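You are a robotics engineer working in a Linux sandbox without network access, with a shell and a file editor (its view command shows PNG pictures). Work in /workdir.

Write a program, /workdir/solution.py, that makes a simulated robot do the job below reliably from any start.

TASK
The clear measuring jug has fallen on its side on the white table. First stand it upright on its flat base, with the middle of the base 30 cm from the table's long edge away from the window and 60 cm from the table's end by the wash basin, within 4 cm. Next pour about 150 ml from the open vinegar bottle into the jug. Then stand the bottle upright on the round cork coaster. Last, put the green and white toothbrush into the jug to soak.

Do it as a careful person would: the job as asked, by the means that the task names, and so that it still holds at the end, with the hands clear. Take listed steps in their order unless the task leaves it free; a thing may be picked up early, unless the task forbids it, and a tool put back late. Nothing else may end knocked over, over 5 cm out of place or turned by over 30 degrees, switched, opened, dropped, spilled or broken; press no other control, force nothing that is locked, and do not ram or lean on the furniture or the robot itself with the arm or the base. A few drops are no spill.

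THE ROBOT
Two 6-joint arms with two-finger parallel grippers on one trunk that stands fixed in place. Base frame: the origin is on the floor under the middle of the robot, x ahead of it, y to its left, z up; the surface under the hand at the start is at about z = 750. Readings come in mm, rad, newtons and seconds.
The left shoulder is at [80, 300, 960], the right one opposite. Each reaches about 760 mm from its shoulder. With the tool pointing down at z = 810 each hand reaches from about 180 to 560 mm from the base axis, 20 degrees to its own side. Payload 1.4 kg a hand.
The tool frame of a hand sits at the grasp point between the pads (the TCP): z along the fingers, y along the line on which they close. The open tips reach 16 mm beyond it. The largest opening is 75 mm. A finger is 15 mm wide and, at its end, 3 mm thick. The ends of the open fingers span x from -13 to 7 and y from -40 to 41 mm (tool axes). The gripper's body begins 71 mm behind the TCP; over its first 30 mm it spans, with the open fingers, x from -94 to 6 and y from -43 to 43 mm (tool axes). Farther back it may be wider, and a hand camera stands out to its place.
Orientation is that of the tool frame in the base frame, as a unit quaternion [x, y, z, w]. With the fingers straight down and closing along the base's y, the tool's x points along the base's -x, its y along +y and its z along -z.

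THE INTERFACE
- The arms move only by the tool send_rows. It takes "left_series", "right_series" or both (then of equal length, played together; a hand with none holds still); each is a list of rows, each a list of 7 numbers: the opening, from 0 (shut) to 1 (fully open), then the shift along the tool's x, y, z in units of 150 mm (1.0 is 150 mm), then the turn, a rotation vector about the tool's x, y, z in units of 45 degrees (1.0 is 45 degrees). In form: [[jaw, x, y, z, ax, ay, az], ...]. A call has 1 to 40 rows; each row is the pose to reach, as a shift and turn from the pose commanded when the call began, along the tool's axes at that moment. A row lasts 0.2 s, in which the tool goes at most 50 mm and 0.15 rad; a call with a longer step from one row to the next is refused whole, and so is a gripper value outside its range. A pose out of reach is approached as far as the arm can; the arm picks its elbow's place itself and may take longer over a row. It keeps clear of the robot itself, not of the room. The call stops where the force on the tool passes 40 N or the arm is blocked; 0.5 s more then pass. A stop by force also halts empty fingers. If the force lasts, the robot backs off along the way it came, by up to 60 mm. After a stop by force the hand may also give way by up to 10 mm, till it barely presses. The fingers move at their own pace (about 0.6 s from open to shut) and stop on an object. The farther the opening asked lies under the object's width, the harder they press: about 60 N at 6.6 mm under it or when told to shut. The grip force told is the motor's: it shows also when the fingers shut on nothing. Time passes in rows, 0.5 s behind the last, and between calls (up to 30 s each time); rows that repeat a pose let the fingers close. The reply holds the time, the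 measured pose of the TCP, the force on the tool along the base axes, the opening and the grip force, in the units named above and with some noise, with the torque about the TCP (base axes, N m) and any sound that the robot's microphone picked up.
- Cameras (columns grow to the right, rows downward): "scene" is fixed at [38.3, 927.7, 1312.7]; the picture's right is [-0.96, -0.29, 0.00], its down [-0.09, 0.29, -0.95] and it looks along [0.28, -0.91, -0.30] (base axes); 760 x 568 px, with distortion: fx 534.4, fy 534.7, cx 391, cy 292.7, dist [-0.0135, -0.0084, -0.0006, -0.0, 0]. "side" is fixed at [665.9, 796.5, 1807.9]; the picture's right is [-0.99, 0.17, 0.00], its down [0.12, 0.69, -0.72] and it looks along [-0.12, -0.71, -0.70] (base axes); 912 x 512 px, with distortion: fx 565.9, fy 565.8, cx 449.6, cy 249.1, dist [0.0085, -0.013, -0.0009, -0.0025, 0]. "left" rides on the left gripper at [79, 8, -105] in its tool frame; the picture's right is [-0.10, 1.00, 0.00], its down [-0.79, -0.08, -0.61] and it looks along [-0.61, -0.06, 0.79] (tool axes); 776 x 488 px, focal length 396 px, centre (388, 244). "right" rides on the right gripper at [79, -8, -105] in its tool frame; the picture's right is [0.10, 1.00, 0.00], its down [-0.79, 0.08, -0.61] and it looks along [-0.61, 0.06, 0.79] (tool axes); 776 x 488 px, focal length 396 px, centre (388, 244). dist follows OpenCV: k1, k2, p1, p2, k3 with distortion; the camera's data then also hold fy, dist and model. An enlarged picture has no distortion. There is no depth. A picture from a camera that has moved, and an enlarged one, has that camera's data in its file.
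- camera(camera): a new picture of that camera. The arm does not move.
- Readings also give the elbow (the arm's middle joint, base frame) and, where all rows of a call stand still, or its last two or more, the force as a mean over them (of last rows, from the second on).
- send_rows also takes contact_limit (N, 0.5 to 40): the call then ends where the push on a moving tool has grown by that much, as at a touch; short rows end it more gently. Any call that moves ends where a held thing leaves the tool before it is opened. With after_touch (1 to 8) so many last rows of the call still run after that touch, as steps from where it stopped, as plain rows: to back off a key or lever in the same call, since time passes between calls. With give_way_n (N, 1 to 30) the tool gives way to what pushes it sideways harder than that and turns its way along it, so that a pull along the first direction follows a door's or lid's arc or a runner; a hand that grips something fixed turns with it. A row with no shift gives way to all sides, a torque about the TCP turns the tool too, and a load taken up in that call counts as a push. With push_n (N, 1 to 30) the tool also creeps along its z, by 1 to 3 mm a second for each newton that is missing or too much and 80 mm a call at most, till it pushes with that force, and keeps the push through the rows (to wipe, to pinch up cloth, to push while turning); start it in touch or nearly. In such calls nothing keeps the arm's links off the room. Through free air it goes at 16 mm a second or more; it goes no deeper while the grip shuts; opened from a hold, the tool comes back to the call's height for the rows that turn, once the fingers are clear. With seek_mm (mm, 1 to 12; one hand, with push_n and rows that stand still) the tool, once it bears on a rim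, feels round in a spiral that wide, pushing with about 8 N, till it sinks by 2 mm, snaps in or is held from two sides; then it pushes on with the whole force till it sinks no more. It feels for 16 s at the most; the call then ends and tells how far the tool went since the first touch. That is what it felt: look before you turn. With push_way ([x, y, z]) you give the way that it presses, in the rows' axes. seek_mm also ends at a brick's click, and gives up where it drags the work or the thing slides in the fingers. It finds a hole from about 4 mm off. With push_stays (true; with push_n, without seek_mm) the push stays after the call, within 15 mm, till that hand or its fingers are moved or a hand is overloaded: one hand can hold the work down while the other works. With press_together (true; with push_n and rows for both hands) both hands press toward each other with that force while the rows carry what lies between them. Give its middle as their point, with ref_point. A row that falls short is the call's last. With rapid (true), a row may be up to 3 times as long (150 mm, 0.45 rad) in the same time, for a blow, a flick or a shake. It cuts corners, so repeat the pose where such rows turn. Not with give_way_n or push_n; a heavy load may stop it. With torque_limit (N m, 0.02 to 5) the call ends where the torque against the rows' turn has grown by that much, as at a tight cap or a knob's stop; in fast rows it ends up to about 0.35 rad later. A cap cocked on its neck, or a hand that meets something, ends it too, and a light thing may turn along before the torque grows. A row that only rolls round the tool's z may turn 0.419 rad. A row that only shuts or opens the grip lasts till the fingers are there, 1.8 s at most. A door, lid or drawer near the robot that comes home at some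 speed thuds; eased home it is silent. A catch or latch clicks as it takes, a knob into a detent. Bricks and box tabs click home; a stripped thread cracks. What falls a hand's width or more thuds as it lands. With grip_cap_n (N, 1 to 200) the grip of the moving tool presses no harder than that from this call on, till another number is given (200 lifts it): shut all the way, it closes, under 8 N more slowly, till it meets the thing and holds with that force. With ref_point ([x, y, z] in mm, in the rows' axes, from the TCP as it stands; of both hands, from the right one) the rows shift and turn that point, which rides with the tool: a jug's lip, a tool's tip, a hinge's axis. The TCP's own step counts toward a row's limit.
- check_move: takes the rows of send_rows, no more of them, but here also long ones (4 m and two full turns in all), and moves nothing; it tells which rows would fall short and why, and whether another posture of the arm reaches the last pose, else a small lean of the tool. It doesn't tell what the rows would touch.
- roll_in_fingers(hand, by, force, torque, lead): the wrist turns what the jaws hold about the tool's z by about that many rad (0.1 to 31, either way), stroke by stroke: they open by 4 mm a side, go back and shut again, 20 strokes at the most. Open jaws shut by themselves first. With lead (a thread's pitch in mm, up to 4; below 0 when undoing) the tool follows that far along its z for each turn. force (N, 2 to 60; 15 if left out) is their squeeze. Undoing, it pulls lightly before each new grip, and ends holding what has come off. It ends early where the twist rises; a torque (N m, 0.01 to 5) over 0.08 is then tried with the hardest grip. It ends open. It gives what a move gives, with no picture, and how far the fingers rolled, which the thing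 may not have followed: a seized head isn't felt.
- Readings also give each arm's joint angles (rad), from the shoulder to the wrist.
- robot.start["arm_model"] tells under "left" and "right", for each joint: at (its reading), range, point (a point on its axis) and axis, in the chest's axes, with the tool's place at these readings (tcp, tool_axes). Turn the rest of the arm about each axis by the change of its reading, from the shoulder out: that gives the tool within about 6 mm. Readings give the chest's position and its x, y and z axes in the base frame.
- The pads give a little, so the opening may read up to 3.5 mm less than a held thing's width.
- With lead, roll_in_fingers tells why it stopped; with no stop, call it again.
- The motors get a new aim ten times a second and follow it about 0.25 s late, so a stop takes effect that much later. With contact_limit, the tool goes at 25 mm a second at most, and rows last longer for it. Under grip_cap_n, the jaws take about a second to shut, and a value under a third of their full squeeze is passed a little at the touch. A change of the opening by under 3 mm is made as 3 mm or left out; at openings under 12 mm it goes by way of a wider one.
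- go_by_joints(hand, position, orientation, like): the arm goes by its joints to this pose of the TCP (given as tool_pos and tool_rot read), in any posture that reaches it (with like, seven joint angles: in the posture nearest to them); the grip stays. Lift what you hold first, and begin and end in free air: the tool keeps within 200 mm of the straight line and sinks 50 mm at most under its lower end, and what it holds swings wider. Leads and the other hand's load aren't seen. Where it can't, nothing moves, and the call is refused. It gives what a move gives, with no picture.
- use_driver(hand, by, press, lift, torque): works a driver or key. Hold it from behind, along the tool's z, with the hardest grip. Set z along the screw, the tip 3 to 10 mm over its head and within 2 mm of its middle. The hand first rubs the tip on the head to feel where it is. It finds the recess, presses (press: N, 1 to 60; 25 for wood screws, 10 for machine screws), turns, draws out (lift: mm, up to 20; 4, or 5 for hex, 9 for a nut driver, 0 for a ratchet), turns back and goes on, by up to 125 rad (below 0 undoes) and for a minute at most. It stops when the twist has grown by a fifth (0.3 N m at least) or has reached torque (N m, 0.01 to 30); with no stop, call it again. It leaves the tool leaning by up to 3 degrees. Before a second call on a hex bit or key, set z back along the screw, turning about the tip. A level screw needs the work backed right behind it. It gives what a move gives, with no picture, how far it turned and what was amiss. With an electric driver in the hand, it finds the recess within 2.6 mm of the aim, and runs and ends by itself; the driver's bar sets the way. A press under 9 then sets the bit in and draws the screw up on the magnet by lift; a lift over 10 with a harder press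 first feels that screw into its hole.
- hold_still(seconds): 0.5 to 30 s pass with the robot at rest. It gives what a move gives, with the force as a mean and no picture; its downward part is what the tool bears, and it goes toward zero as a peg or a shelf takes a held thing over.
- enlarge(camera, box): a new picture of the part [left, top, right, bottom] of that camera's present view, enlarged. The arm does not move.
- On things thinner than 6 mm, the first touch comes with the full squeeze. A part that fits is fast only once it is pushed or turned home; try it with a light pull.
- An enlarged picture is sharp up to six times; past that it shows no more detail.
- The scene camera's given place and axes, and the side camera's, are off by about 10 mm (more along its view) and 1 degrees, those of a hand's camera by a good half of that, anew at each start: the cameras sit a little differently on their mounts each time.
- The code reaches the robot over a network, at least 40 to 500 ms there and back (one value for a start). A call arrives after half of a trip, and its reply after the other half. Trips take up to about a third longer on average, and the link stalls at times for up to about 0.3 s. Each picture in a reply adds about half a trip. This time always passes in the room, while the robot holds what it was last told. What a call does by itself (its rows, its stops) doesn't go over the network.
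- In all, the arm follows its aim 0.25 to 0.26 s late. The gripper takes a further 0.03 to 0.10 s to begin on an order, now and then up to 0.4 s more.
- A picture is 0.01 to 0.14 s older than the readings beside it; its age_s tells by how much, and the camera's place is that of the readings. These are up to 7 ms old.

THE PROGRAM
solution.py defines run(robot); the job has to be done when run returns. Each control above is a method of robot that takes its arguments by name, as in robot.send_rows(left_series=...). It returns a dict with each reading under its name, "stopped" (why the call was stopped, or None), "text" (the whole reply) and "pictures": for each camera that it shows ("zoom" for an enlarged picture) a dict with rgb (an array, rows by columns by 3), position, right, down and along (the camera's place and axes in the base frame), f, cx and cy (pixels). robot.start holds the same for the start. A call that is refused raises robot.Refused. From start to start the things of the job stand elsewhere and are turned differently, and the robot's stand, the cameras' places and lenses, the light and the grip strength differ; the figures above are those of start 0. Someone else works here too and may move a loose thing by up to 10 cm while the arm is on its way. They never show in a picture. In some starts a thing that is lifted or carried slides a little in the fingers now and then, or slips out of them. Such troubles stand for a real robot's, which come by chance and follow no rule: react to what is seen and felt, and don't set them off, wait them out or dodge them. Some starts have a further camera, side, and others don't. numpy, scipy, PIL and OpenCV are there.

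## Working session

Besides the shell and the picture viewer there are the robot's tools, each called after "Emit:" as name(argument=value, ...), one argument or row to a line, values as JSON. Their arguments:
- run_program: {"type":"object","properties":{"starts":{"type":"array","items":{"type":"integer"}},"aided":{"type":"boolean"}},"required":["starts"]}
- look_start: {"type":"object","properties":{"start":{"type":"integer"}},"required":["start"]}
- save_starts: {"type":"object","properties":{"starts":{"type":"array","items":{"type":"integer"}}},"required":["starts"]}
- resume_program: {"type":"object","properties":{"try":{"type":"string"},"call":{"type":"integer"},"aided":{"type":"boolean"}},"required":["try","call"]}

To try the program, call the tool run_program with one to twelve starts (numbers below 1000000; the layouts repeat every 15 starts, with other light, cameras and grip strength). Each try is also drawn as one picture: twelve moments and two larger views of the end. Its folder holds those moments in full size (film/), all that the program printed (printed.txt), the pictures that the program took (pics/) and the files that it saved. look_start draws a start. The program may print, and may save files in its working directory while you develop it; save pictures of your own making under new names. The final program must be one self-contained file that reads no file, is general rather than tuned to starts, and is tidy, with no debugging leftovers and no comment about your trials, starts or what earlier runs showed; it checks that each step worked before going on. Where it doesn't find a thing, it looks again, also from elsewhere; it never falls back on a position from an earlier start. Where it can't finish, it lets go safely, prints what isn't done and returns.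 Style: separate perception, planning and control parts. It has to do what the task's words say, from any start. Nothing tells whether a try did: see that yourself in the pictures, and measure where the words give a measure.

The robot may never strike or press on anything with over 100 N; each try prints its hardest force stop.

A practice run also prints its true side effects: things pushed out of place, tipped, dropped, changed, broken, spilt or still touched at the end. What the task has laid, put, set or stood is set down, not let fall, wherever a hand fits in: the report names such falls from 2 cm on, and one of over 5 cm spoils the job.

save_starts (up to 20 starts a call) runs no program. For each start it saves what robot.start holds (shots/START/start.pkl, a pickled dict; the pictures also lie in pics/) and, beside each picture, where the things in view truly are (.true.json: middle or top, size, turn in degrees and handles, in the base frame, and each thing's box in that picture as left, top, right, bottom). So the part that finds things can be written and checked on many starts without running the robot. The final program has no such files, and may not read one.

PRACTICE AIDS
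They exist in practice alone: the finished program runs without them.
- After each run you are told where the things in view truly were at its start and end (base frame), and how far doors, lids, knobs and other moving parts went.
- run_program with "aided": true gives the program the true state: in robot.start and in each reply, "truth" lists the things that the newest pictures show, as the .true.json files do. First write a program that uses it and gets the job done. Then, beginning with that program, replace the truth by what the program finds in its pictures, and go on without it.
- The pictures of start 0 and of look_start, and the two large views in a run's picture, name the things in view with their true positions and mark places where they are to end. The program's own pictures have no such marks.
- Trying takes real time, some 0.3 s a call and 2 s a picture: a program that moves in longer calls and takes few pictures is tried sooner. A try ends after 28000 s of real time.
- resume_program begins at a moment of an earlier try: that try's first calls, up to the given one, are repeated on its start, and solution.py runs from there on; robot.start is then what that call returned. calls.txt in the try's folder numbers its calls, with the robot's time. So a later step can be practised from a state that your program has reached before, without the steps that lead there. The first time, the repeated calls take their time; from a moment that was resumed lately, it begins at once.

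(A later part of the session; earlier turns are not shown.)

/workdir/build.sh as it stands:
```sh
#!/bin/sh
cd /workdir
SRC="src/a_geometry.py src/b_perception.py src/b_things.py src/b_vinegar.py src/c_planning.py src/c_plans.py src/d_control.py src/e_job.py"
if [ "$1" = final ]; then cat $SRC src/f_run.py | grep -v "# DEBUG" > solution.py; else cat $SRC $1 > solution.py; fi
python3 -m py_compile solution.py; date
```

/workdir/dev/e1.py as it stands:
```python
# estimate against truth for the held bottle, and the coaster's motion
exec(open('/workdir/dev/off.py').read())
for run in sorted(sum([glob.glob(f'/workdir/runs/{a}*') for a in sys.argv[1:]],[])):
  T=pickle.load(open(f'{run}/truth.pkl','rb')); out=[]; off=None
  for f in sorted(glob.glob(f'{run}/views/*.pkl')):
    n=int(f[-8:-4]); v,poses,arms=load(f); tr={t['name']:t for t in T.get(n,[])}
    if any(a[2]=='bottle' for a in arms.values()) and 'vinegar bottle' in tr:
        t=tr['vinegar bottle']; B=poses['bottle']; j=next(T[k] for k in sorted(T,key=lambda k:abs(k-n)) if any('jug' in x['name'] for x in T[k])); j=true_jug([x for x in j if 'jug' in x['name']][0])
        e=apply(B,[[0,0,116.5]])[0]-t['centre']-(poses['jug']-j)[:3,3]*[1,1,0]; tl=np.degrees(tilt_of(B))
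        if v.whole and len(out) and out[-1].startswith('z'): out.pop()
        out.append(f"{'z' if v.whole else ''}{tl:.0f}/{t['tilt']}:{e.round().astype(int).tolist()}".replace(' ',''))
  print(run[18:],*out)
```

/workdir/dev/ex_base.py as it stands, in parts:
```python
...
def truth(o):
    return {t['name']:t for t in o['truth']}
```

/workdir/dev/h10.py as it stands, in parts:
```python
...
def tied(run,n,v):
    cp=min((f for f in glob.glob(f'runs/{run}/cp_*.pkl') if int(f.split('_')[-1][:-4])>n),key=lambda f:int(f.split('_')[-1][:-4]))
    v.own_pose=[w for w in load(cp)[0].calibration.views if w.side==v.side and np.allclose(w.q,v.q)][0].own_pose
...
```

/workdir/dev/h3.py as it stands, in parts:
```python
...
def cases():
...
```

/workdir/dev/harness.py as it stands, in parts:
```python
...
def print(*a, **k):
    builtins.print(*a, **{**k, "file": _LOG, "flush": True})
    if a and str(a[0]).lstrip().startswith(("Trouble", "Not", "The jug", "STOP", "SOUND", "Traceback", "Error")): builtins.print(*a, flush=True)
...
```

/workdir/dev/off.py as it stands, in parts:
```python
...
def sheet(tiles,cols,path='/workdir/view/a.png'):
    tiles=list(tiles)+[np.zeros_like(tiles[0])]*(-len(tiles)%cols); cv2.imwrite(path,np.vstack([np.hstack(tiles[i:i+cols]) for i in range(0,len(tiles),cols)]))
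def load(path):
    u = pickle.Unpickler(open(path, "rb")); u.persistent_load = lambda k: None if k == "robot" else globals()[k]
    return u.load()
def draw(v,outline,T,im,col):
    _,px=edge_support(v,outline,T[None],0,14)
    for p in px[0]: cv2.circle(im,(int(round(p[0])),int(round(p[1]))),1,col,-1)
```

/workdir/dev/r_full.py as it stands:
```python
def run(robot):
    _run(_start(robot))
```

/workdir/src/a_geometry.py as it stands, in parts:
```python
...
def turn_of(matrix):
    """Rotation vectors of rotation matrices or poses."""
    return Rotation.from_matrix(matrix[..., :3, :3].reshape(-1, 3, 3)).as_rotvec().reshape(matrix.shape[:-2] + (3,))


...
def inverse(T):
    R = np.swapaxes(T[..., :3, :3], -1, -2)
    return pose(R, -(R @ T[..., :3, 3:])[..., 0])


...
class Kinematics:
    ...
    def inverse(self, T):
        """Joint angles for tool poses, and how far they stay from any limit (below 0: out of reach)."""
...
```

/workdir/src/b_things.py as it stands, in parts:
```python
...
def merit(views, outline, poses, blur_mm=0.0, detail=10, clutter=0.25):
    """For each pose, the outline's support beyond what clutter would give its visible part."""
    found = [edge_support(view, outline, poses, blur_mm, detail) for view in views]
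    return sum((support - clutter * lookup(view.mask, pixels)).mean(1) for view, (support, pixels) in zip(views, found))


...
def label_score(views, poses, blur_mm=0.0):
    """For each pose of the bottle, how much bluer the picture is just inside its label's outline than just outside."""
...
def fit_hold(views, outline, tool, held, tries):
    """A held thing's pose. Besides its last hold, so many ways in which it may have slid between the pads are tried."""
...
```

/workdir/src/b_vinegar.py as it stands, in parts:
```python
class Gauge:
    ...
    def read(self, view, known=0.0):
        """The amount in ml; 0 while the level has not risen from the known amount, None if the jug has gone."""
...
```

```bash
cd /workdir && sed -n '/put_bottle/,/soak_brush/p' runs/029_start38/log.txt | cut -c1-200; cat dev/t2.py; python3 dev/e1.py 029
```

```text
== put_bottle: call 149, t 384, cpu 88, mem 388
  move 0.9 load 0.54
  hold bottle True [-7. -4. -3.] [ 0. -8. -0.] 0.61 63.5
  recheck coaster [2.4 3.5 0. ] 0.55 1.0
  move 3.6 0.7 load 0.50
  down [10.4  3.7  9. ] 2.7
  found bottle [460. 443. 757.] 2 0.36
  found coaster [459. 456. 750.] 2 0.21
  found brush [ 406. -228.  755.] 2 0.42
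== soak_brush: call 185, t 486, cpu 104, mem 388
exec(open('/workdir/dev/off.py').read())
run,word,a,b=sys.argv[1],sys.argv[2],int(sys.argv[3]),int(sys.argv[4])
T=pickle.load(open(f'runs/{run}/truth.pkl','rb')); S={s[0]:s for s in pickle.load(open(f'runs/{run}/sends.pkl','rb'))}
job,_=load(sorted(glob.glob(f'runs/{run}/cp_*.pkl'),key=lambda f:abs(int(f.split('_')[-1][:-4])-a))[0])
for n in range(a,b+1):
    line=f'{n} '
    if n in S:
        _,side,ld,q0,c0,c,q,stop,F,M,op=S[n]; P=job.calibration.tool(side,q,ld); line+=f"{side[0]} {P[:3,3].round()} z{P[:3,2].round(2)} ld{ld:.2f} F{np.round(F)} op{op} {stop or ''}"
    line+=' '.join(f" {t['name'][:7]} {t['centre']} y{t.get('yaw')} t{t.get('tilt')}" for t in T.get(n,[]) if any(w in t['name'] for w in word.split(',')))
    print(line)
start31 1/1:[-2,-4,3] 0/0:[-2,-2,0] 39/39:[-7,-6,-2] z74/75:[-7,-1,0] 0/2:[-8,-1,-1] 0/2:[-8,0,0]Traceback (most recent call last):
  File "/workdir/dev/e1.py", line 9, in <module>
    e=apply(B,[[0,0,116.5]])[0]-t['centre']-(poses['jug']-j)[:3,3]*[1,1,0]; tl=np.degrees(tilt_of(B))
                                             ~~~~~^^^^^^^
KeyError: 'jug'
```

```bash
cd /workdir && python3 dev/t2.py 029_start38 vinegar,coaster 149 178 | cut -c1-220; python3 dev/t2.py 029_start44 vinegar,coaster 150 180 | cut -c1-220
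```

```text
149 l [ 571.   66. 1011.] z[ 0.25 -0.92 -0.29] ld0.63 F[-3. -1. -5.] op63.5  vinegar [572.0, 61.0, 1034.0] y-33.0 t2  coaster [455.0, 444.0, 753.0] y118.0 t0
150 r [ 325. -300. 1200.] z[ 0.75 -0.   -0.67] ld0.00 F[ 0.  0. -0.] op75.0  vinegar [572.0, 61.0, 1035.0] y-33.0 t2  coaster [455.0, 444.0, 753.0] y118.0 t0
151 l [597. 261. 926.] z[ 0.94 -0.22 -0.28] ld0.57 F[-5.  0. -6.] op63.5  vinegar [596.0, 254.0, 953.0] y28.0 t3  coaster [455.0, 444.0, 753.0] y118.0 t0
152 l [455. 452. 899.] z[ 0.61  0.74 -0.28] ld0.57 F[-2.  0. -5.] op63.5  vinegar [458.0, 441.0, 925.0] y91.0 t4  coaster [455.0, 444.0, 753.0] y118.0 t0
153 l [454. 450. 883.] z[ 0.61  0.74 -0.28] ld0.57 F[-2.  1. -6.] op63.5  vinegar [457.0, 441.0, 909.0] y91.0 t4  coaster [455.0, 444.0, 753.0] y118.0 t0
154 r [502. 272. 953.] z[-0.    0.95 -0.31] ld0.00 F[ 1. -0.  1.] op75.0  vinegar [457.0, 441.0, 909.0] y91.0 t4  coaster [455.0, 444.0, 753.0] y118.0 t0
155 r [504. 271. 954.] z[ 0.    0.95 -0.31] ld0.00 F[4. 4. 1.] op75.0  vinegar [457.0, 441.0, 909.0] y91.0 t4  coaster [455.0, 444.0, 753.0] y118.0 t0
156  vinegar [457.0, 441.0, 909.0] y91.0 t4  coaster [455.0, 444.0, 753.0] y118.0 t0
157  vinegar [457.0, 441.0, 909.0] y91.0 t4  coaster [455.0, 444.0, 753.0] y118.0 t0
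158  vinegar [458.0, 440.0, 910.0] y91.0 t4  coaster [455.0, 444.0, 753.0] y118.0 t0
159  vinegar [458.0, 440.0, 910.0] y91.0 t4  coaster [455.0, 444.0, 753.0] y118.0 t0
160 l [453. 453. 851.] z[ 0.59  0.7  -0.4 ] ld0.54 F[-4. -1. -4.] op63.5  vinegar [458.0, 443.0, 877.0] y91.0 t6  coaster [455.0, 444.0, 753.0] y118.0 t0
161 l [451. 452. 849.] z[ 0.58  0.7  -0.41] ld0.51 F[-3. -0. -5.] op63.5  vinegar [457.0, 443.0, 874.0] y91.0 t6  coaster [456.0, 444.0, 753.0] y118.0 t0
162 l [457. 455. 847.] z[ 0.6   0.71 -0.37] ld0.50 F[-4. -1. -2.] op63.5  vinegar [462.0, 445.0, 874.0] y91.0 t6  coaster [464.0, 447.0, 753.0] y117.0 t0
163 l [458. 455. 848.] z[ 0.6   0.71 -0.37] ld0.00 F[ 1.  0. -0.] op63.5  vinegar [463.0, 445.0, 874.0] y91.0 t6  coaster [464.0, 447.0, 753.0] y117.0 t0
164 l [458. 454. 848.] z[ 0.6   0.7  -0.37] ld0.00 F[ 0. -0. -1.] op75.0  vinegar [464.0, 435.0, 872.0] y96.0 t0  coaster [464.0, 447.0, 753.0] y117.0 t0
165 l [427. 417. 867.] z[ 0.61  0.7  -0.37] ld0.00 F[ 3.  2. -1.] op75.0  vinegar [463.0, 433.0, 872.0] y90.0 t0  coaster [464.0, 447.0, 753.0] y117.0 t0
166 l [408. 396. 875.] z[ 0.61  0.7  -0.37] ld0.00 F[ 4.  0. -2.] op75.0  vinegar [463.0, 433.0, 872.0] y90.0 t0  coaster [464.0, 447.0, 753.0] y117.0 t0
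167 l [407. 395. 929.] z[ 0.6   0.7  -0.37] ld0.00 F[-0.  0. -2.] op75.0  vinegar [463.0, 433.0, 872.0] y90.0 t0  coaster [464.0, 447.0, 753.0] y117.0 t0
168 r [ 324. -298. 1198.] z[ 0.74 -0.   -0.67] ld0.00 F[-0. -0. -2.] op75.0  vinegar [463.0, 433.0, 872.0] y90.0 t0  coaster [464.0, 447.0, 753.0] y117.0 t0
169 l [ 406.  354. 1013.] z[ 0.07  0.08 -0.99] ld0.00 F[-6. -1. -4.] op75.0  vinegar [463.0, 433.0, 872.0] y90.0 t0  coaster [464.0, 447.0, 753.0] y117.0 t0
170 l [ 406.  354. 1013.] z[ 0.07  0.09 -0.99] ld0.00 F[-1. -0. -1.] op75.0  vinegar [463.0, 433.0, 872.0] y90.0 t0  coaster [464.0, 447.0, 753.0] y117.0 t0
171  vinegar [463.0, 433.0, 872.0] y90.0 t0  coaster [464.0, 447.0, 753.0] y117.0 t0
172  vinegar [463.0, 433.0, 872.0] y90.0 t0  coaster [464.0, 447.0, 753.0] y117.0 t0
173 l [ 346.  483. 1019.] z[ 0.08  0.02 -1.  ] ld0.00 F[-3. -3. -4.] op75.0  vinegar [463.0, 433.0, 872.0] y90.0 t0  coaster [464.0, 447.0, 753.0] y117.0 t0
174 l [ 346.  483. 1019.] z[ 0.08  0.02 -1.  ] ld0.00 F[-2. -2. -0.] op75.0  vinegar [463.0, 433.0, 872.0] y90.0 t0  coaster [464.0, 447.0, 753.0] y117.0 t0
175  vinegar [463.0, 433.0, 872.0] y90.0 t0  coaster [464.0, 447.0, 753.0] y117.0 t0
176  vinegar [463.0, 433.0, 872.0] y90.0 t0  coaster [464.0, 447.0, 753.0] y117.0 t0
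177 l [ 327.  297. 1195.] z[ 0.74  0.   -0.68] ld0.00 F[-1.  1. -6.] op75.0  vinegar [463.0, 433.0, 872.0] y90.0 t0  coaster [464.0, 447.0, 753.0] y117.0 t0
178 r [ 277. -220. 1037.] z[ 0.29  0.1  -0.95] ld0.00 F[4. 0. 4.] op75.0  vinegar [463.0, 433.0, 872.0] y90.0 t0  coaster [464.0, 447.0, 753.0] y117.0 t0
150 l [434. 476. 905.] z[ 0.47  0.83 -0.29] ld0.50 F[-2. -1. -5.] op64.2  vinegar [441.0, 465.0, 917.0] y-7.0 t1  coaster [432.0, 462.0, 753.0] y87.0 t0
151 l [435. 476. 893.] z[ 0.47  0.83 -0.29] ld0.50 F[-3. -1. -4.] op64.2  vinegar [441.0, 465.0, 906.0] y-7.0 t1  coaster [432.0, 462.0, 753.0] y87.0 t0
152 r [497. 265. 970.] z[-0.04  0.98 -0.2 ] ld0.00 F[-2. -2.  1.] op75.0  vinegar [441.0, 465.0, 906.0] y-7.0 t1  coaster [432.0, 462.0, 753.0] y87.0 t0
153 r [497. 264. 969.] z[-0.04  0.98 -0.2 ] ld0.00 F[9. 8. 0.] op75.0  vinegar [441.0, 465.0, 906.0] y-7.0 t1  coaster [432.0, 462.0, 753.0] y87.0 t0
154  vinegar [442.0, 465.0, 906.0] y-7.0 t1  coaster [432.0, 462.0, 753.0] y87.0 t0
155  vinegar [442.0, 465.0, 906.0] y-7.0 t1  coaster [432.0, 462.0, 753.0] y87.0 t0
156  vinegar [442.0, 465.0, 906.0] y-7.0 t1  coaster [432.0, 462.0, 753.0] y87.0 t0
157  vinegar [442.0, 465.0, 906.0] y-7.0 t1  coaster [432.0, 462.0, 753.0] y87.0 t0
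158 l [429. 470. 869.] z[ 0.48  0.82 -0.32] ld0.57 F[-4. -0. -4.] op64.2  vinegar [435.0, 461.0, 882.0] y-7.0 t2  coaster [432.0, 462.0, 753.0] y87.0 t0
159 l [429. 471. 860.] z[ 0.48  0.82 -0.31] ld0.56 F[-3. -0. -4.] op64.2  vinegar [436.0, 461.0, 873.0] y-7.0 t2  coaster [435.0, 463.0, 753.0] y87.0 t0
160 l [430. 471. 860.] z[ 0.48  0.82 -0.31] ld0.00 F[-0.  0. -0.] op64.2  vinegar [436.0, 461.0, 873.0] y-7.0 t2  coaster [435.0, 463.0, 753.0] y87.0 t0
161 l [431. 471. 860.] z[ 0.48  0.82 -0.31] ld0.00 F[ 0.  0. -0.] op75.0  vinegar [439.0, 458.0, 872.0] y-7.0 t0  coaster [435.0, 463.0, 753.0] y87.0 t0
162 l [405. 428. 875.] z[ 0.49  0.81 -0.32] ld0.00 F[ 4.  2. -3.] op75.0  vinegar [439.0, 458.0, 872.0] y-8.0 t0  coaster [435.0, 463.0, 753.0] y87.0 t0
163 l [391. 404. 884.] z[ 0.49  0.81 -0.32] ld0.00 F[ 3.  1. -1.] op75.0  vinegar [439.0, 458.0, 872.0] y-8.0 t0  coaster [435.0, 463.0, 753.0] y87.0 t0
164 l [372. 420. 941.] z[ 0.49  0.81 -0.33] ld0.00 F[-0. -1. -2.] op75.0  vinegar [439.0, 458.0, 872.0] y-8.0 t0  coaster [435.0, 463.0, 753.0] y87.0 t0
165 r [ 327. -300. 1200.] z[ 0.75  0.   -0.66] ld0.00 F[1. 2. 4.] op75.0  vinegar [439.0, 458.0, 872.0] y-8.0 t0  coaster [435.0, 463.0, 753.0] y87.0 t0
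166 l [ 362.  378. 1027.] z[ 0.35  0.06 -0.94] ld0.00 F[-1. -2. -3.] op75.0  vinegar [439.0, 458.0, 872.0] y-8.0 t0  coaster [435.0, 463.0, 753.0] y87.0 t0
167 l [ 362.  377. 1027.] z[ 0.35  0.06 -0.94] ld0.00 F[1. 1. 0.] op75.0  vinegar [439.0, 458.0, 872.0] y-8.0 t0  coaster [435.0, 463.0, 753.0] y87.0 t0
168  vinegar [439.0, 458.0, 872.0] y-8.0 t0  coaster [435.0, 463.0, 753.0] y87.0 t0
169  vinegar [439.0, 458.0, 872.0] y-8.0 t0  coaster [435.0, 463.0, 753.0] y87.0 t0
170 l [ 268.  506. 1010.] z[ 0.73 -0.32 -0.61] ld0.00 F[1. 1. 1.] op75.0  vinegar [439.0, 458.0, 872.0] y-8.0 t0  coaster [435.0, 463.0, 753.0] y87.0 t0
171 l [ 268.  505. 1010.] z[ 0.72 -0.32 -0.61] ld0.00 F[ 1. -3. -1.] op75.0  vinegar [439.0, 458.0, 872.0] y-8.0 t0  coaster [435.0, 463.0, 753.0] y87.0 t0
172  vinegar [439.0, 458.0, 872.0] y-8.0 t0  coaster [435.0, 463.0, 753.0] y87.0 t0
173  vinegar [439.0, 458.0, 872.0] y-8.0 t0  coaster [435.0, 463.0, 753.0] y87.0 t0
174 l [ 214.   51. 1032.] z[ 0.14 -0.31 -0.94] ld0.00 F[ 1. -0. -1.] op75.0  vinegar [439.0, 458.0, 872.0] y-8.0 t0  coaster [435.0, 463.0, 753.0] y87.0 t0
175 l [ 214.   52. 1032.] z[ 0.14 -0.31 -0.94] ld0.00 F[ 2. -1.  1.] op75.0  vinegar [439.0, 458.0, 872.0] y-8.0 t0  coaster [435.0, 463.0, 753.0] y87.0 t0
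176  vinegar [439.0, 458.0, 872.0] y-8.0 t0  coaster [435.0, 463.0, 753.0] y87.0 t0
177  vinegar [439.0, 458.0, 872.0] y-8.0 t0  coaster [435.0, 463.0, 753.0] y87.0 t0
178 l [ 325.  167. 1012.] z[-0.05 -0.84 -0.55] ld0.00 F[-2. -2.  0.] op75.0  vinegar [439.0, 458.0, 872.0] y-8.0 t0  coaster [435.0, 463.0, 753.0] y87.0 t0
179 l [ 325.  167. 1012.] z[-0.05 -0.84 -0.55] ld0.00 F[-1. -1.  0.] op75.0  vinegar [439.0, 458.0, 872.0] y-8.0 t0  coaster [435.0, 463.0, 753.0] y87.0 t0
180  vinegar [439.0, 458.0, 872.0] y-8.0 t0  coaster [435.0, 463.0, 753.0] y87.0 t0
```

```bash
cd /workdir && cat dev/v1.py dev/h10.py; grep -n "hold\|==" runs/029_start38/log.txt | cut -c1-120; python3 dev/v1.py 029_start38 157 159
```

```text
exec(open('/workdir/dev/off.py').read())
run=sys.argv[1]; tiles=[]
T=pickle.load(open(f'runs/{run}/truth.pkl','rb'))
for n in map(int,sys.argv[2:]):
    v,poses,arms=load(f'runs/{run}/views/{n:04d}.pkl'); im=v.rgb[...,::-1].copy()
    im[v.mask==0]=im[v.mask==0]*0.6
    for k,c in (('jug',(0,255,255)),('brush',(0,0,255)),('bottle',(255,0,255)),('coaster',(0,255,0))):
        if poses.get(k) is not None: draw(v,OUTLINES[k],poses[k],im,c)
    cv2.putText(im,run[4:]+' %d'%n,(10,20),0,0.7,(0,0,255)); tiles.append(cv2.resize(im,(776,488)))
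    print(n,v.side,v.position.round(),[(t['name'][:8],t['centre']) for t in T.get(n,[]) if any(w in t['name'] for w in ('brush','jug','vinegar','coaster'))])
sheet(tiles,2)
exec(open('/workdir/dev/h3.py').read().split("if __name__")[0])
def tied(run,n,v):
    cp=min((f for f in glob.glob(f'runs/{run}/cp_*.pkl') if int(f.split('_')[-1][:-4])>n),key=lambda f:int(f.split('_')[-1][:-4]))
    v.own_pose=[w for w in load(cp)[0].calibration.views if w.side==v.side and np.allclose(w.q,v.q)][0].own_pose
E=collections.defaultdict(list)
for run,n,name,views,tool,held in cases():
    if len(views)==2: tied(run,n,views[1])
    o=OUTLINES[name]
    def fit(h):
        T=fit_hold(views,o,tool,h,4); return slide_to_grip(views,T) if name=='brush' else T
    ref=fit(held); d=inverse(tool)@ref@inverse(held); line=f"{run[1:]} {n} {name} {d[:3,3].round().astype(int)} {np.degrees(turn_of(d))[1]:.0f} sup {agreement(views,o,ref)[0]:.2f} |"
    TR=pickle.load(open(f'runs/{run}/truth.pkl','rb'))[n]; t=[t for t in TR if {'bottle':'vinegar'}.get(name,name) in t['name']]
    if t: line+=f" dz {apply(ref,[{'bottle':[0,0,116.5],'jug':[14.5,0,72.5],'brush':[0,0,3]}[name]])[0,2]-t[0]['centre'][2]:.0f} dtilt {np.degrees(tilt_of(ref))-t[0]['tilt']:.0f} |"
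    H=inverse(tool)@ref; down={'bottle':H[:3,:3]@-UP,'jug':H[:3,:3]@-UP,'brush':H[:3,0]}[name]*[1,0,1]
    for s,a in ((28,0),(12,0.2)):
        T=fit(inverse(pose(about(1,a),unit(down)*s))@H); e=np.linalg.norm(apply(T,KEY[name])-apply(ref,KEY[name]),axis=1).max(); E[name,len(views)].append(e); line+=f" {e:.0f}"
    print(line,flush=True); View.DERIVED.clear()
for k,e in sorted(E.items()): print(k,len(e),np.median(e).round(1),(np.array(e)>12).mean().round(2),(np.array(e)>20).mean().round(2))
5:== stand_jug: call 56, t 117, cpu 48, mem 388
12:  hold jug False [1. 2. 1.] [-1. -1. -1.] 0.48 5.3
14:  hold jug True [ 0.  2. -0.] [ 1. -2.  1.] 0.5 5.3
18:== pour: call 93, t 235, cpu 65, mem 388
25:  hold bottle False [-5. -1. -1.] [1. 2. 0.] 0.83 63.6
28:  hold bottle True [ 1.  1. -1.] [0. 1. 1.] 0.52 63.5
32:== put_bottle: call 149, t 384, cpu 88, mem 388
34:  hold bottle True [-7. -4. -3.] [ 0. -8. -0.] 0.61 63.5
41:== soak_brush: call 185, t 486, cpu 104, mem 388
50:  hold brush False [ 2. -0.  1.] [-0.  1. -0.] 0.59 13.5
51:  hold brush True [1. 0. 1.] [-0.  1. -0.] 0.76 13.3
61:== finish: call 234, t 614, cpu 132, mem 388
62:The jug holds about 161 ml.
157 right [578. 174. 972.] [('measurin', [514.0, -48.0, 822.0]), ('vinegar ', [457.0, 441.0, 909.0]), ('coaster', [455.0, 444.0, 753.0]), ('old toot', [397.0, -234.0, 758.0])]
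159 left [367. 357. 839.] [('measurin', [514.0, -48.0, 822.0]), ('vinegar ', [458.0, 440.0, 910.0]), ('coaster', [455.0, 444.0, 753.0]), ('old toot', [397.0, -234.0, 758.0])]
```

View /workdir/view/a.png

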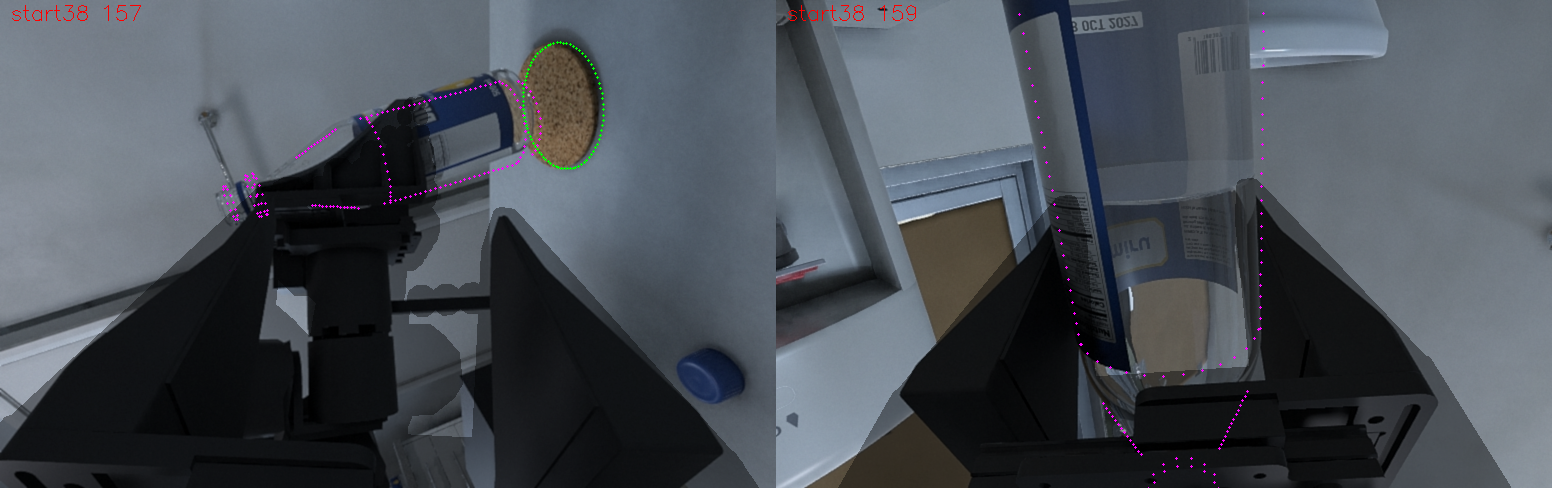

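```bash
cd /workdir && cat > dev/e2.py <<'EOF'
import sys,glob,pickle,numpy as np
for run in sorted(sum([glob.glob(f'/workdir/runs/{a}*') for a in sys.argv[1:]],[])):
    T=pickle.load(open(run+'/truth.pkl','rb')); S=pickle.load(open(run+'/sends.pkl','rb')); out=[]
    g=lambda n,w:next((t for t in T.get(n,[]) if w in t['name']),None)
    for side in ('left','right'):
        s=[x for x in S if x[1]==side]
        for k in range(5,len(s)-1):
            if 58<s[k-1][-1]<70 and s[k][-1]>72 and s[k-2][2]>0.2:
                tl=[g(x[0],'vinegar') for x in s[k-6:k]]; b,c=g(s[k+1][0],'vinegar'),g(s[k+1][0],'coaster')
                out.append('tilts '+'/'.join(str(t['tilt']) if t else '?' for t in tl)+(' off %.0f'%np.hypot(*(np.array(b['centre'])-c['centre'])[:2]) if b and c else ''))
    print(run[14:],' | '.join(out))
EOF
python3 dev/e2.py 026 027 028 029
```

```text
026_start16 tilts 0/1/1/0/1/1 off 4
026_start18 tilts 2/2/1/0/1/1 off 2
026_start19 tilts 3/1/1/4/6/6 off 5
026_start20 tilts 1/1/1/2/1/1 off 5
026_start21 tilts 4/4/4/1/1/1 off 1
027_start22 tilts 2/5/5/5/6/6 off 7
027_start23 
027_start24 tilts 0/1/1/2/3/3 off 7
027_start26 tilts 0/1/1/1/0/1 off 4
027_start27 tilts 0/2/2/2/2/1 off 8
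028_start23 tilts 9/10/10/9/9/9 off 25 | tilts 4/2/2/3/3/3 off 12
028_start25 tilts 1/2/3/3/4/4 off 14
028_start28 tilts 2/2/2/1/1/1 off 4
028_start29 tilts 9/9/9/9/8/8 off 24 | tilts 2/1/0/2/2/2 off 12
028_start30 tilts 1/1/1/1/1/1 off 6
029_start31 tilts 3/2/2/2/1/1 off 4
029_start32 tilts 1/1/1/0/0/0 off 301 | tilts 2/3/3/1/1/1 off 1
029_start33 tilts 1/0/1/3/3/2 off 2
029_start38 tilts 4/4/6/6/6/6 off 14
029_start44 tilts 2/1/1/2/2/2 off 6
```

```bash
cd /workdir && cat dev/h3.py | head -30; grep -n "hold bottle\|recheck coaster\|down" runs/028_start23/log.txt runs/028_start29/log.txt runs/027_start22/log.txt runs/026_start19/log.txt| cut -c1-140
```

```text
# benchmark of hold fits with made-up slides
exec(open('/workdir/dev/off.py').read())
def cases():
  for run in sorted(glob.glob('/workdir/runs/02[567]*')+glob.glob('/workdir/runs/02[89]*')+glob.glob('/workdir/runs/03*')):
    fs=sorted(glob.glob(f'{run}/views/*.pkl')); seq=[]
    for f in fs:
        v,poses,arms=load(f)
        h=[(s,a) for s,a in arms.items() if a[2]]
        if h and not v.whole: seq.append((int(f[-8:-4]),v,h[0][0],h[0][1]))
    for k,(n,v,side,(P,held,name)) in enumerate(seq):
        if v.side==side: continue
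        nxt=seq[k+1] if k+1<len(seq) else None
        if nxt and nxt[1].side==side and nxt[0]-n<=3: yield run[14:],n,name,[nxt[1],v],nxt[3][0],held
        elif name=='bottle' and 0.5<tilt_of(P@held)<0.9: yield run[14:],n,name,[v],P,held
KEY={'bottle':[[0,0,0],[0,0,233]],'jug':[[50,0,0],[-50,0,0],[0,50,0],[0,-50,0]],'brush':[[95,0,0],[-95,0,0]]}
def old(views,name,tool,held,ratio=1.0,margin=0.02):
    o=OUTLINES[name]
    fits=[fit_outline(views,o,tool@held,s,inverse(held)[:3,3],axes=tool[:3,:3],trust=0.02) for s in ([0.03,0.05,0.03,4,3,4],[0.03,0.22,0.03,15,3,15])]
    a,b=(agreement(views,o,T)[0] for T in fits)
    return fits[int(b>ratio*a+margin)]
def grid(views,name,tool,held,pen=0.04,n=3,bl=2.5):
    o=OUTLINES[name]
    x,z,a=(g.ravel() for g in np.meshgrid(np.arange(-40,41,4),np.arange(-32,33,4),np.arange(-0.3,0.31,0.05)))
    slides=pose(about(1,a),np.stack([x,0*x,z],-1)); size=np.sqrt(x**2+z**2+(120*a)**2)/30
    poses=tool@slides@held
    score=edge_score(views,o,poses,bl,6); score=score/score.max()-2*pen*size
    ks=peaks(score,np.stack([x,z,120*a],-1),n,10)
    starts=[tool@held]+[poses[k] for k in ks]
    fits=[fit_outline(views,o,T,[0.03,0.04,0.03,3,3,3],inverse(held)[:3,3],(2,1.4,1,0.7,0,0),axes=tool[:3,:3],trust=0.02) for T in starts]
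    sc=edge_score(views,o,np.array(fits)); sc=sc/sc.max()-pen*np.r_[0,size[ks]]
runs/028_start23/log.txt:16:  down [ 2.  -2.2  3. ] 0.5
runs/028_start23/log.txt:29:  down [ 2.4 -0.7 -0. ] 0.5
runs/028_start23/log.txt:38:  hold bottle False [ 1. -1.  9.] [ 1. -1. -1.] 0.4 63.7
runs/028_start23/log.txt:41:  hold bottle True [33. -2.  9.] [-0. -8.  0.] 0.59 63.4
runs/028_start23/log.txt:47:  hold bottle True [-7.  4. -4.] [-1. -8.  0.] 0.68 63.4
runs/028_start23/log.txt:48:  recheck coaster [-0.6  0.1  0. ] 0.62 1.0
runs/028_start23/log.txt:50:  down [8.2 1.8 6.2] 1.9
runs/028_start23/log.txt:80:  hold bottle False [6. 0. 5.] [-0.  1.  2.] 0.78 63.4
runs/028_start23/log.txt:82:  hold bottle True [16. -0.  4.] [1. 0. 2.] 0.78 63.4
runs/028_start23/log.txt:83:  recheck coaster [ 4.4 -9.7  0. ] 0.49 1.0
runs/028_start23/log.txt:85:  down [0.6 1.1 0. ] 0.5
runs/028_start29/log.txt:17:  down [ 1.3 -0.7 -1.7] 0.2
runs/028_start29/log.txt:26:  hold bottle False [-4. -8.  1.] [-0.  0.  0.] 0.74 64.2
runs/028_start29/log.txt:29:  hold bottle True [ 2. -1. -3.] [0. 2. 1.] 0.48 64.2
runs/028_start29/log.txt:35:  hold bottle True [-11.   0.  -6.] [ -1. -10.   2.] 0.61 64.2
runs/028_start29/log.txt:36:  recheck coaster [ 3.2 -6.   0. ] 0.61 1.0
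runs/028_start29/log.txt:38:  down [10.   5.7 12.3] 2.8
runs/028_start29/log.txt:68:  hold bottle False [ 2. -1.  3.] [ 0.  2. -0.] 0.81 63.5
runs/028_start29/log.txt:70:  hold bottle True [ 2. -2. -7.] [-0. -2.  1.] 0.72 63.5
runs/028_start29/log.txt:71:  recheck coaster [ 5.7 -6.3  0. ] 0.58 1.0
runs/028_start29/log.txt:73:  down [3.8 0.1 1.5] 1.0
runs/027_start22/log.txt:17:  down [ 1.2 -1.2  0.4] 0.4
runs/027_start22/log.txt:26:  hold bottle [-3.  0. -1.] [-0. -0.  0.] 0.83  hold bottle [-6.  1.  4.] [ 0.  6. -0.] 0.85 0.22 63.2
runs/027_start22/log.txt:29:  hold bottle [-2.  0.  1.] [ 0.  2. -0.] 0.55  hold bottle [-2.  0.  1.] [ 0.  2. -0.] 0.55 0.78 63.2
runs/027_start22/log.txt:35:  hold bottle [-2. -0.  1.] [-1. -0.  2.] 0.58  hold bottle [-2.  0.  1.] [-1. -0.  1.] 0.56 0.8 62.7
runs/027_start22/log.txt:36:  recheck coaster [-0.8  1.3  0. ] 0.55 1.0
runs/027_start22/log.txt:38:  down [ 6.4 -1.7  6.3] 1.7
runs/026_start19/log.txt:17:  down [ 2.8 -0.  -0.4] 0.6
runs/026_start19/log.txt:26:  hold bottle [-0. -3.  4.] [ 0.  2. -0.] 0.77  hold bottle [14.  0.  0.] [0. 2. 0.] 0.85 0.24 62.4
runs/026_start19/log.txt:29:  hold bottle [ 11.  -4. -10.] [-0. -0.  1.] 0.54  hold bottle [17.  0. -9.] [-0. -1.  1.] 0.58 0.49 62.4
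runs/026_start19/log.txt:35:  hold bottle [11.  1. -5.] [0. 3. 1.] 0.69  hold bottle [13.  1. -9.] [-0. -2.  1.] 0.77 0.72 62.1
runs/026_start19/log.txt:36:  recheck coaster [ 2.5 -4.   0. ] 0.68 1.0
runs/026_start19/log.txt:38:  down [7.  0.9 3.4] 1.5
```

```bash
cd /workdir && grep "==" runs/028_start29/log.txt | head -4; python3 dev/t2.py 028_start29 vinegar 145 166 | cut -c1-150 | grep " l \["; cat > dev/v2.py <<'EOF'
exec(open('/workdir/dev/h10.py').read().split("E=collections")[0])
tiles=[]
for run,n,name,views,tool,held in cases():
    if name!='bottle' or len(views)<2 or not any(a in run for a in sys.argv[1:]): continue
    tied(run,n,views[1]); o=bottle_outline; T=fit_hold(views,o,tool,held,4); d=inverse(tool)@T@inverse(held)
    print(run,n,d[:3,3].round(),np.degrees(turn_of(d)).round(),[[round(float(merit([v],o,X[None])[0]),2) for v in views]+[round(float(label_score([v],X[None])[0]),2) for v in views] for X in (tool@held,T)])
    for v in views:
        im=np.clip(v.rgb[...,::-1]*1.4,0,255).astype(np.uint8); im[v.mask==0]=im[v.mask==0]*0.6; draw(v,o,tool@held,im,(255,0,255)); draw(v,o,T,im,(0,255,0)); cv2.putText(im,run[4:]+' %d'%n,(10,20),0,0.7,(0,0,255)); tiles.append(im)
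sheet(tiles,2)
EOF
python3 dev/v2.py 028_start29 029_start38
```

```text
== stand_jug: call 56, t 105, cpu 50, mem 387
== pour: call 94, t 216, cpu 67, mem 387
== put_bottle: call 145, t 335, cpu 86, mem 387
== soak_brush: call 177, t 417, cpu 99, mem 387
145 l [ 540.  177. 1023.] z[ 0.49 -0.83 -0.27] ld0.66 F[-2. -1. -7.] op64.2  vinegar [541.0, 178.0, 1034.0] y-126.0 t2
147 l [431. 473. 910.] z[ 0.48  0.83 -0.27] ld0.58 F[-3. -0. -5.] op64.2  vinegar [436.0, 462.0, 922.0] y-8.0 t2
148 l [432. 472. 896.] z[ 0.48  0.83 -0.27] ld0.58 F[-4. -1. -4.] op64.2  vinegar [437.0, 463.0, 909.0] y-7.0 t2
155 l [436. 467. 862.] z[ 0.47  0.77 -0.43] ld0.60 F[-4. -0. -4.] op64.2  vinegar [442.0, 458.0, 875.0] y-8.0 t9
156 l [439. 466. 862.] z[ 0.47  0.77 -0.43] ld0.55 F[-3. -1. -2.] op64.2  vinegar [444.0, 459.0, 875.0] y-8.0 t9
157 l [438. 468. 862.] z[ 0.47  0.77 -0.43] ld0.49 F[-1. -1. -2.] op64.2  vinegar [444.0, 459.0, 875.0] y-8.0 t9
158 l [438. 466. 862.] z[ 0.48  0.77 -0.42] ld0.43 F[ 1. -0. -4.] op64.2  vinegar [444.0, 459.0, 875.0] y-8.0 t9
159 l [441. 470. 861.] z[ 0.48  0.78 -0.4 ] ld0.33 F[-5. -1.  1.] op64.2  vinegar [447.0, 461.0, 874.0] y-8.0 t8
160 l [442. 470. 862.] z[ 0.48  0.78 -0.4 ] ld0.00 F[-0. -0. -0.] op64.2  vinegar [447.0, 461.0, 874.0] y-8.0 t8
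161 l [442. 469. 862.] z[ 0.48  0.78 -0.4 ] ld0.00 F[ 0. -1. -0.] op74.9  vinegar [448.0, 452.0, 873.0] y-8.0 t3
162 l [418. 427. 882.] z[ 0.49  0.77 -0.41] ld0.00 F[ 3.  1. -3.] op74.9  vinegar [445.0, 443.0, 873.0] y-22.0 t1
163 l [403. 404. 894.] z[ 0.49  0.77 -0.41] ld0.00 F[ 3.  1. -2.] op74.9  vinegar [446.0, 442.0, 872.0] y-22.0 t0
164 l [402. 404. 931.] z[ 0.49  0.77 -0.41] ld0.00 F[ 0.  1. -3.] op74.9  vinegar [446.0, 442.0, 872.0] y-22.0 t0
166 l [ 389.  368. 1018.] z[ 0.05  0.09 -0.99] ld0.00 F[-6. -2. -3.] op74.9  vinegar [446.0, 442.0, 872.0] y-22.0 t0
028_start29 152 [-3. -1.  1.] [-1. -3. -0.] [[0.11, 0.04, 0.21, 0.01], [0.06, 0.2, 0.26, 0.37]]
028_start29 243 [ 2. -0. -4.] [0. 0. 0.] [[0.06, 0.09, 0.24, 0.02], [0.12, 0.24, 0.35, 0.31]]
029_start38 157 [-7. -5. -2.] [ 0. -7. -1.] [[-0.06, 0.02, 0.05, 0.1], [0.04, 0.28, 0.02, 0.27]]
```

View /workdir/view/a.png

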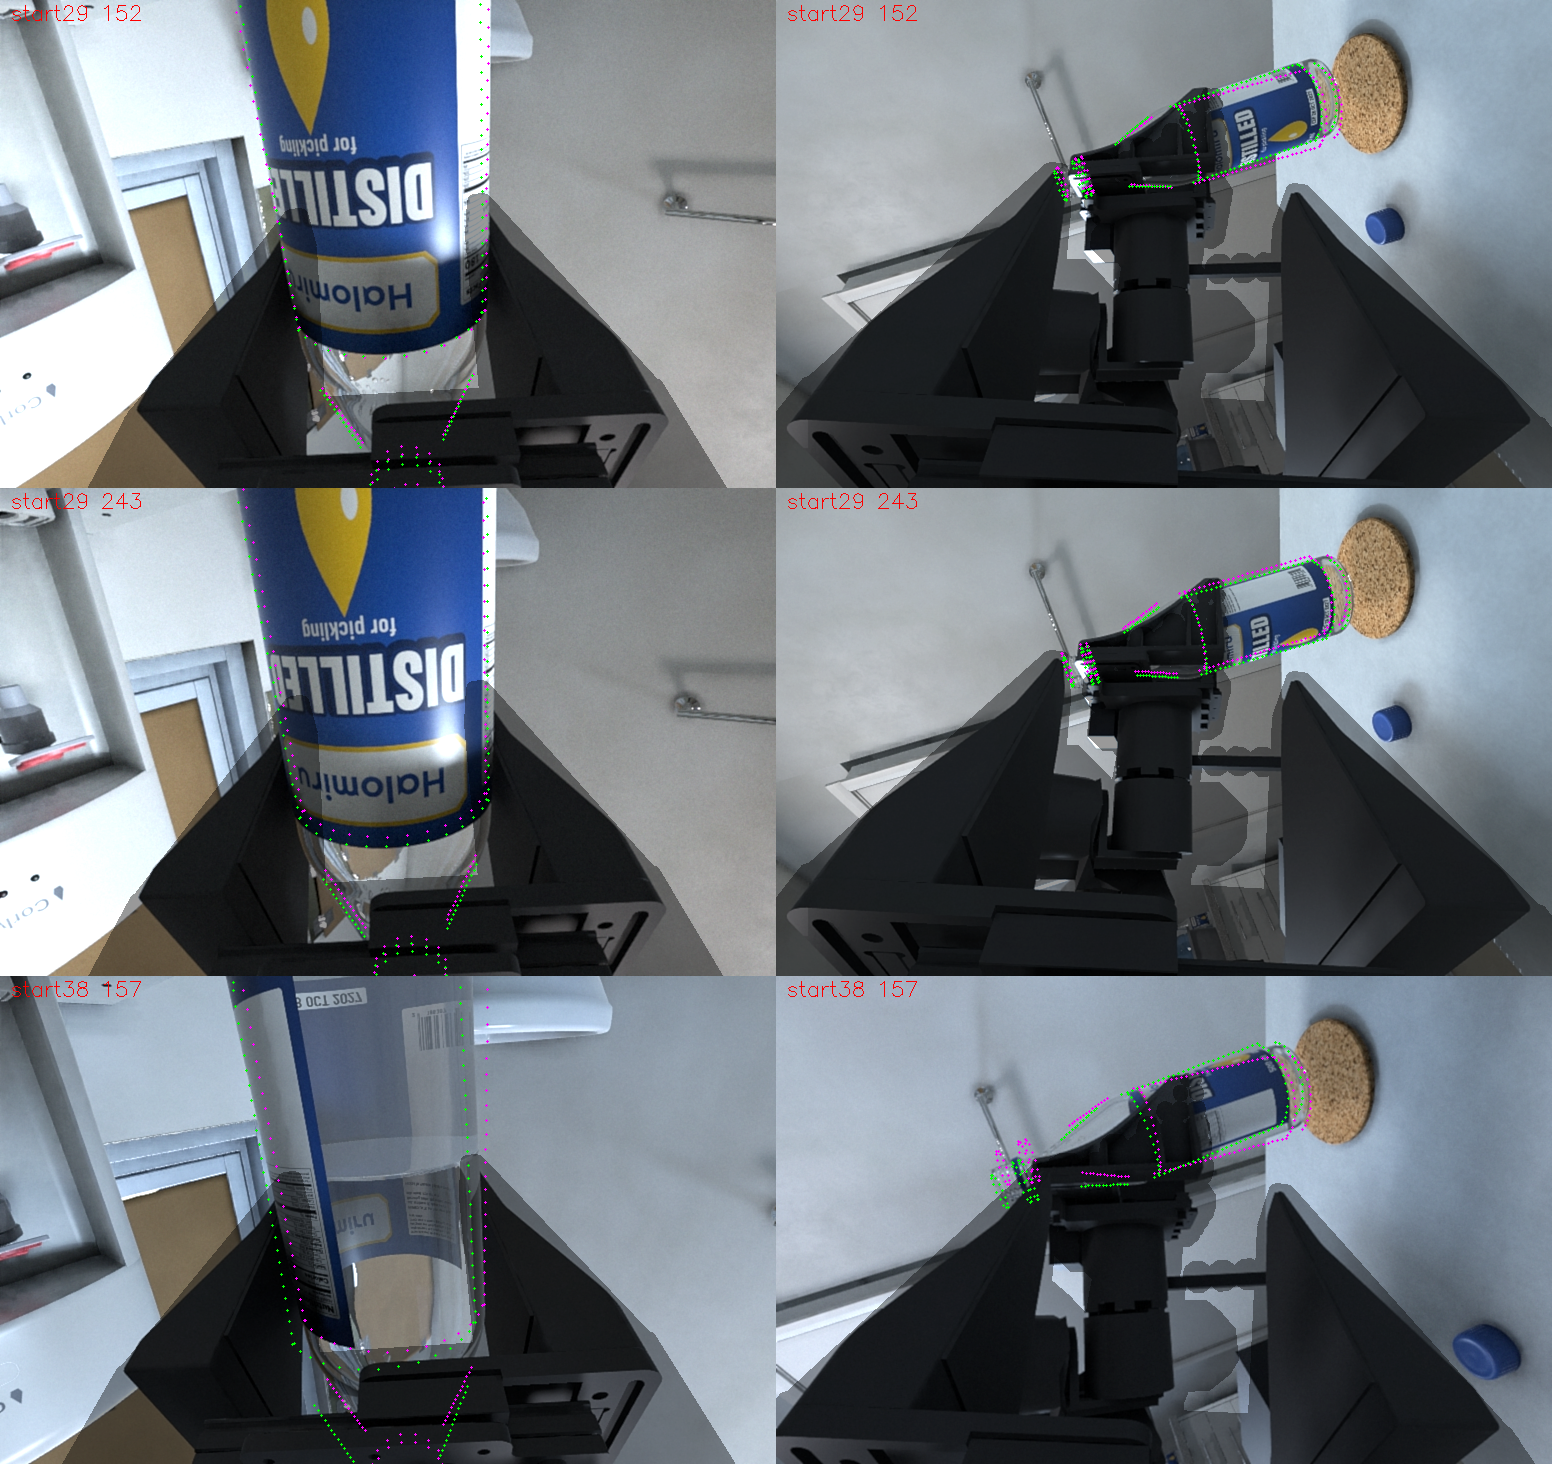

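```bash
cd /workdir && ./build.sh "dev/harness.py dev/r_full.py"
```

```text
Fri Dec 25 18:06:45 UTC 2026
```

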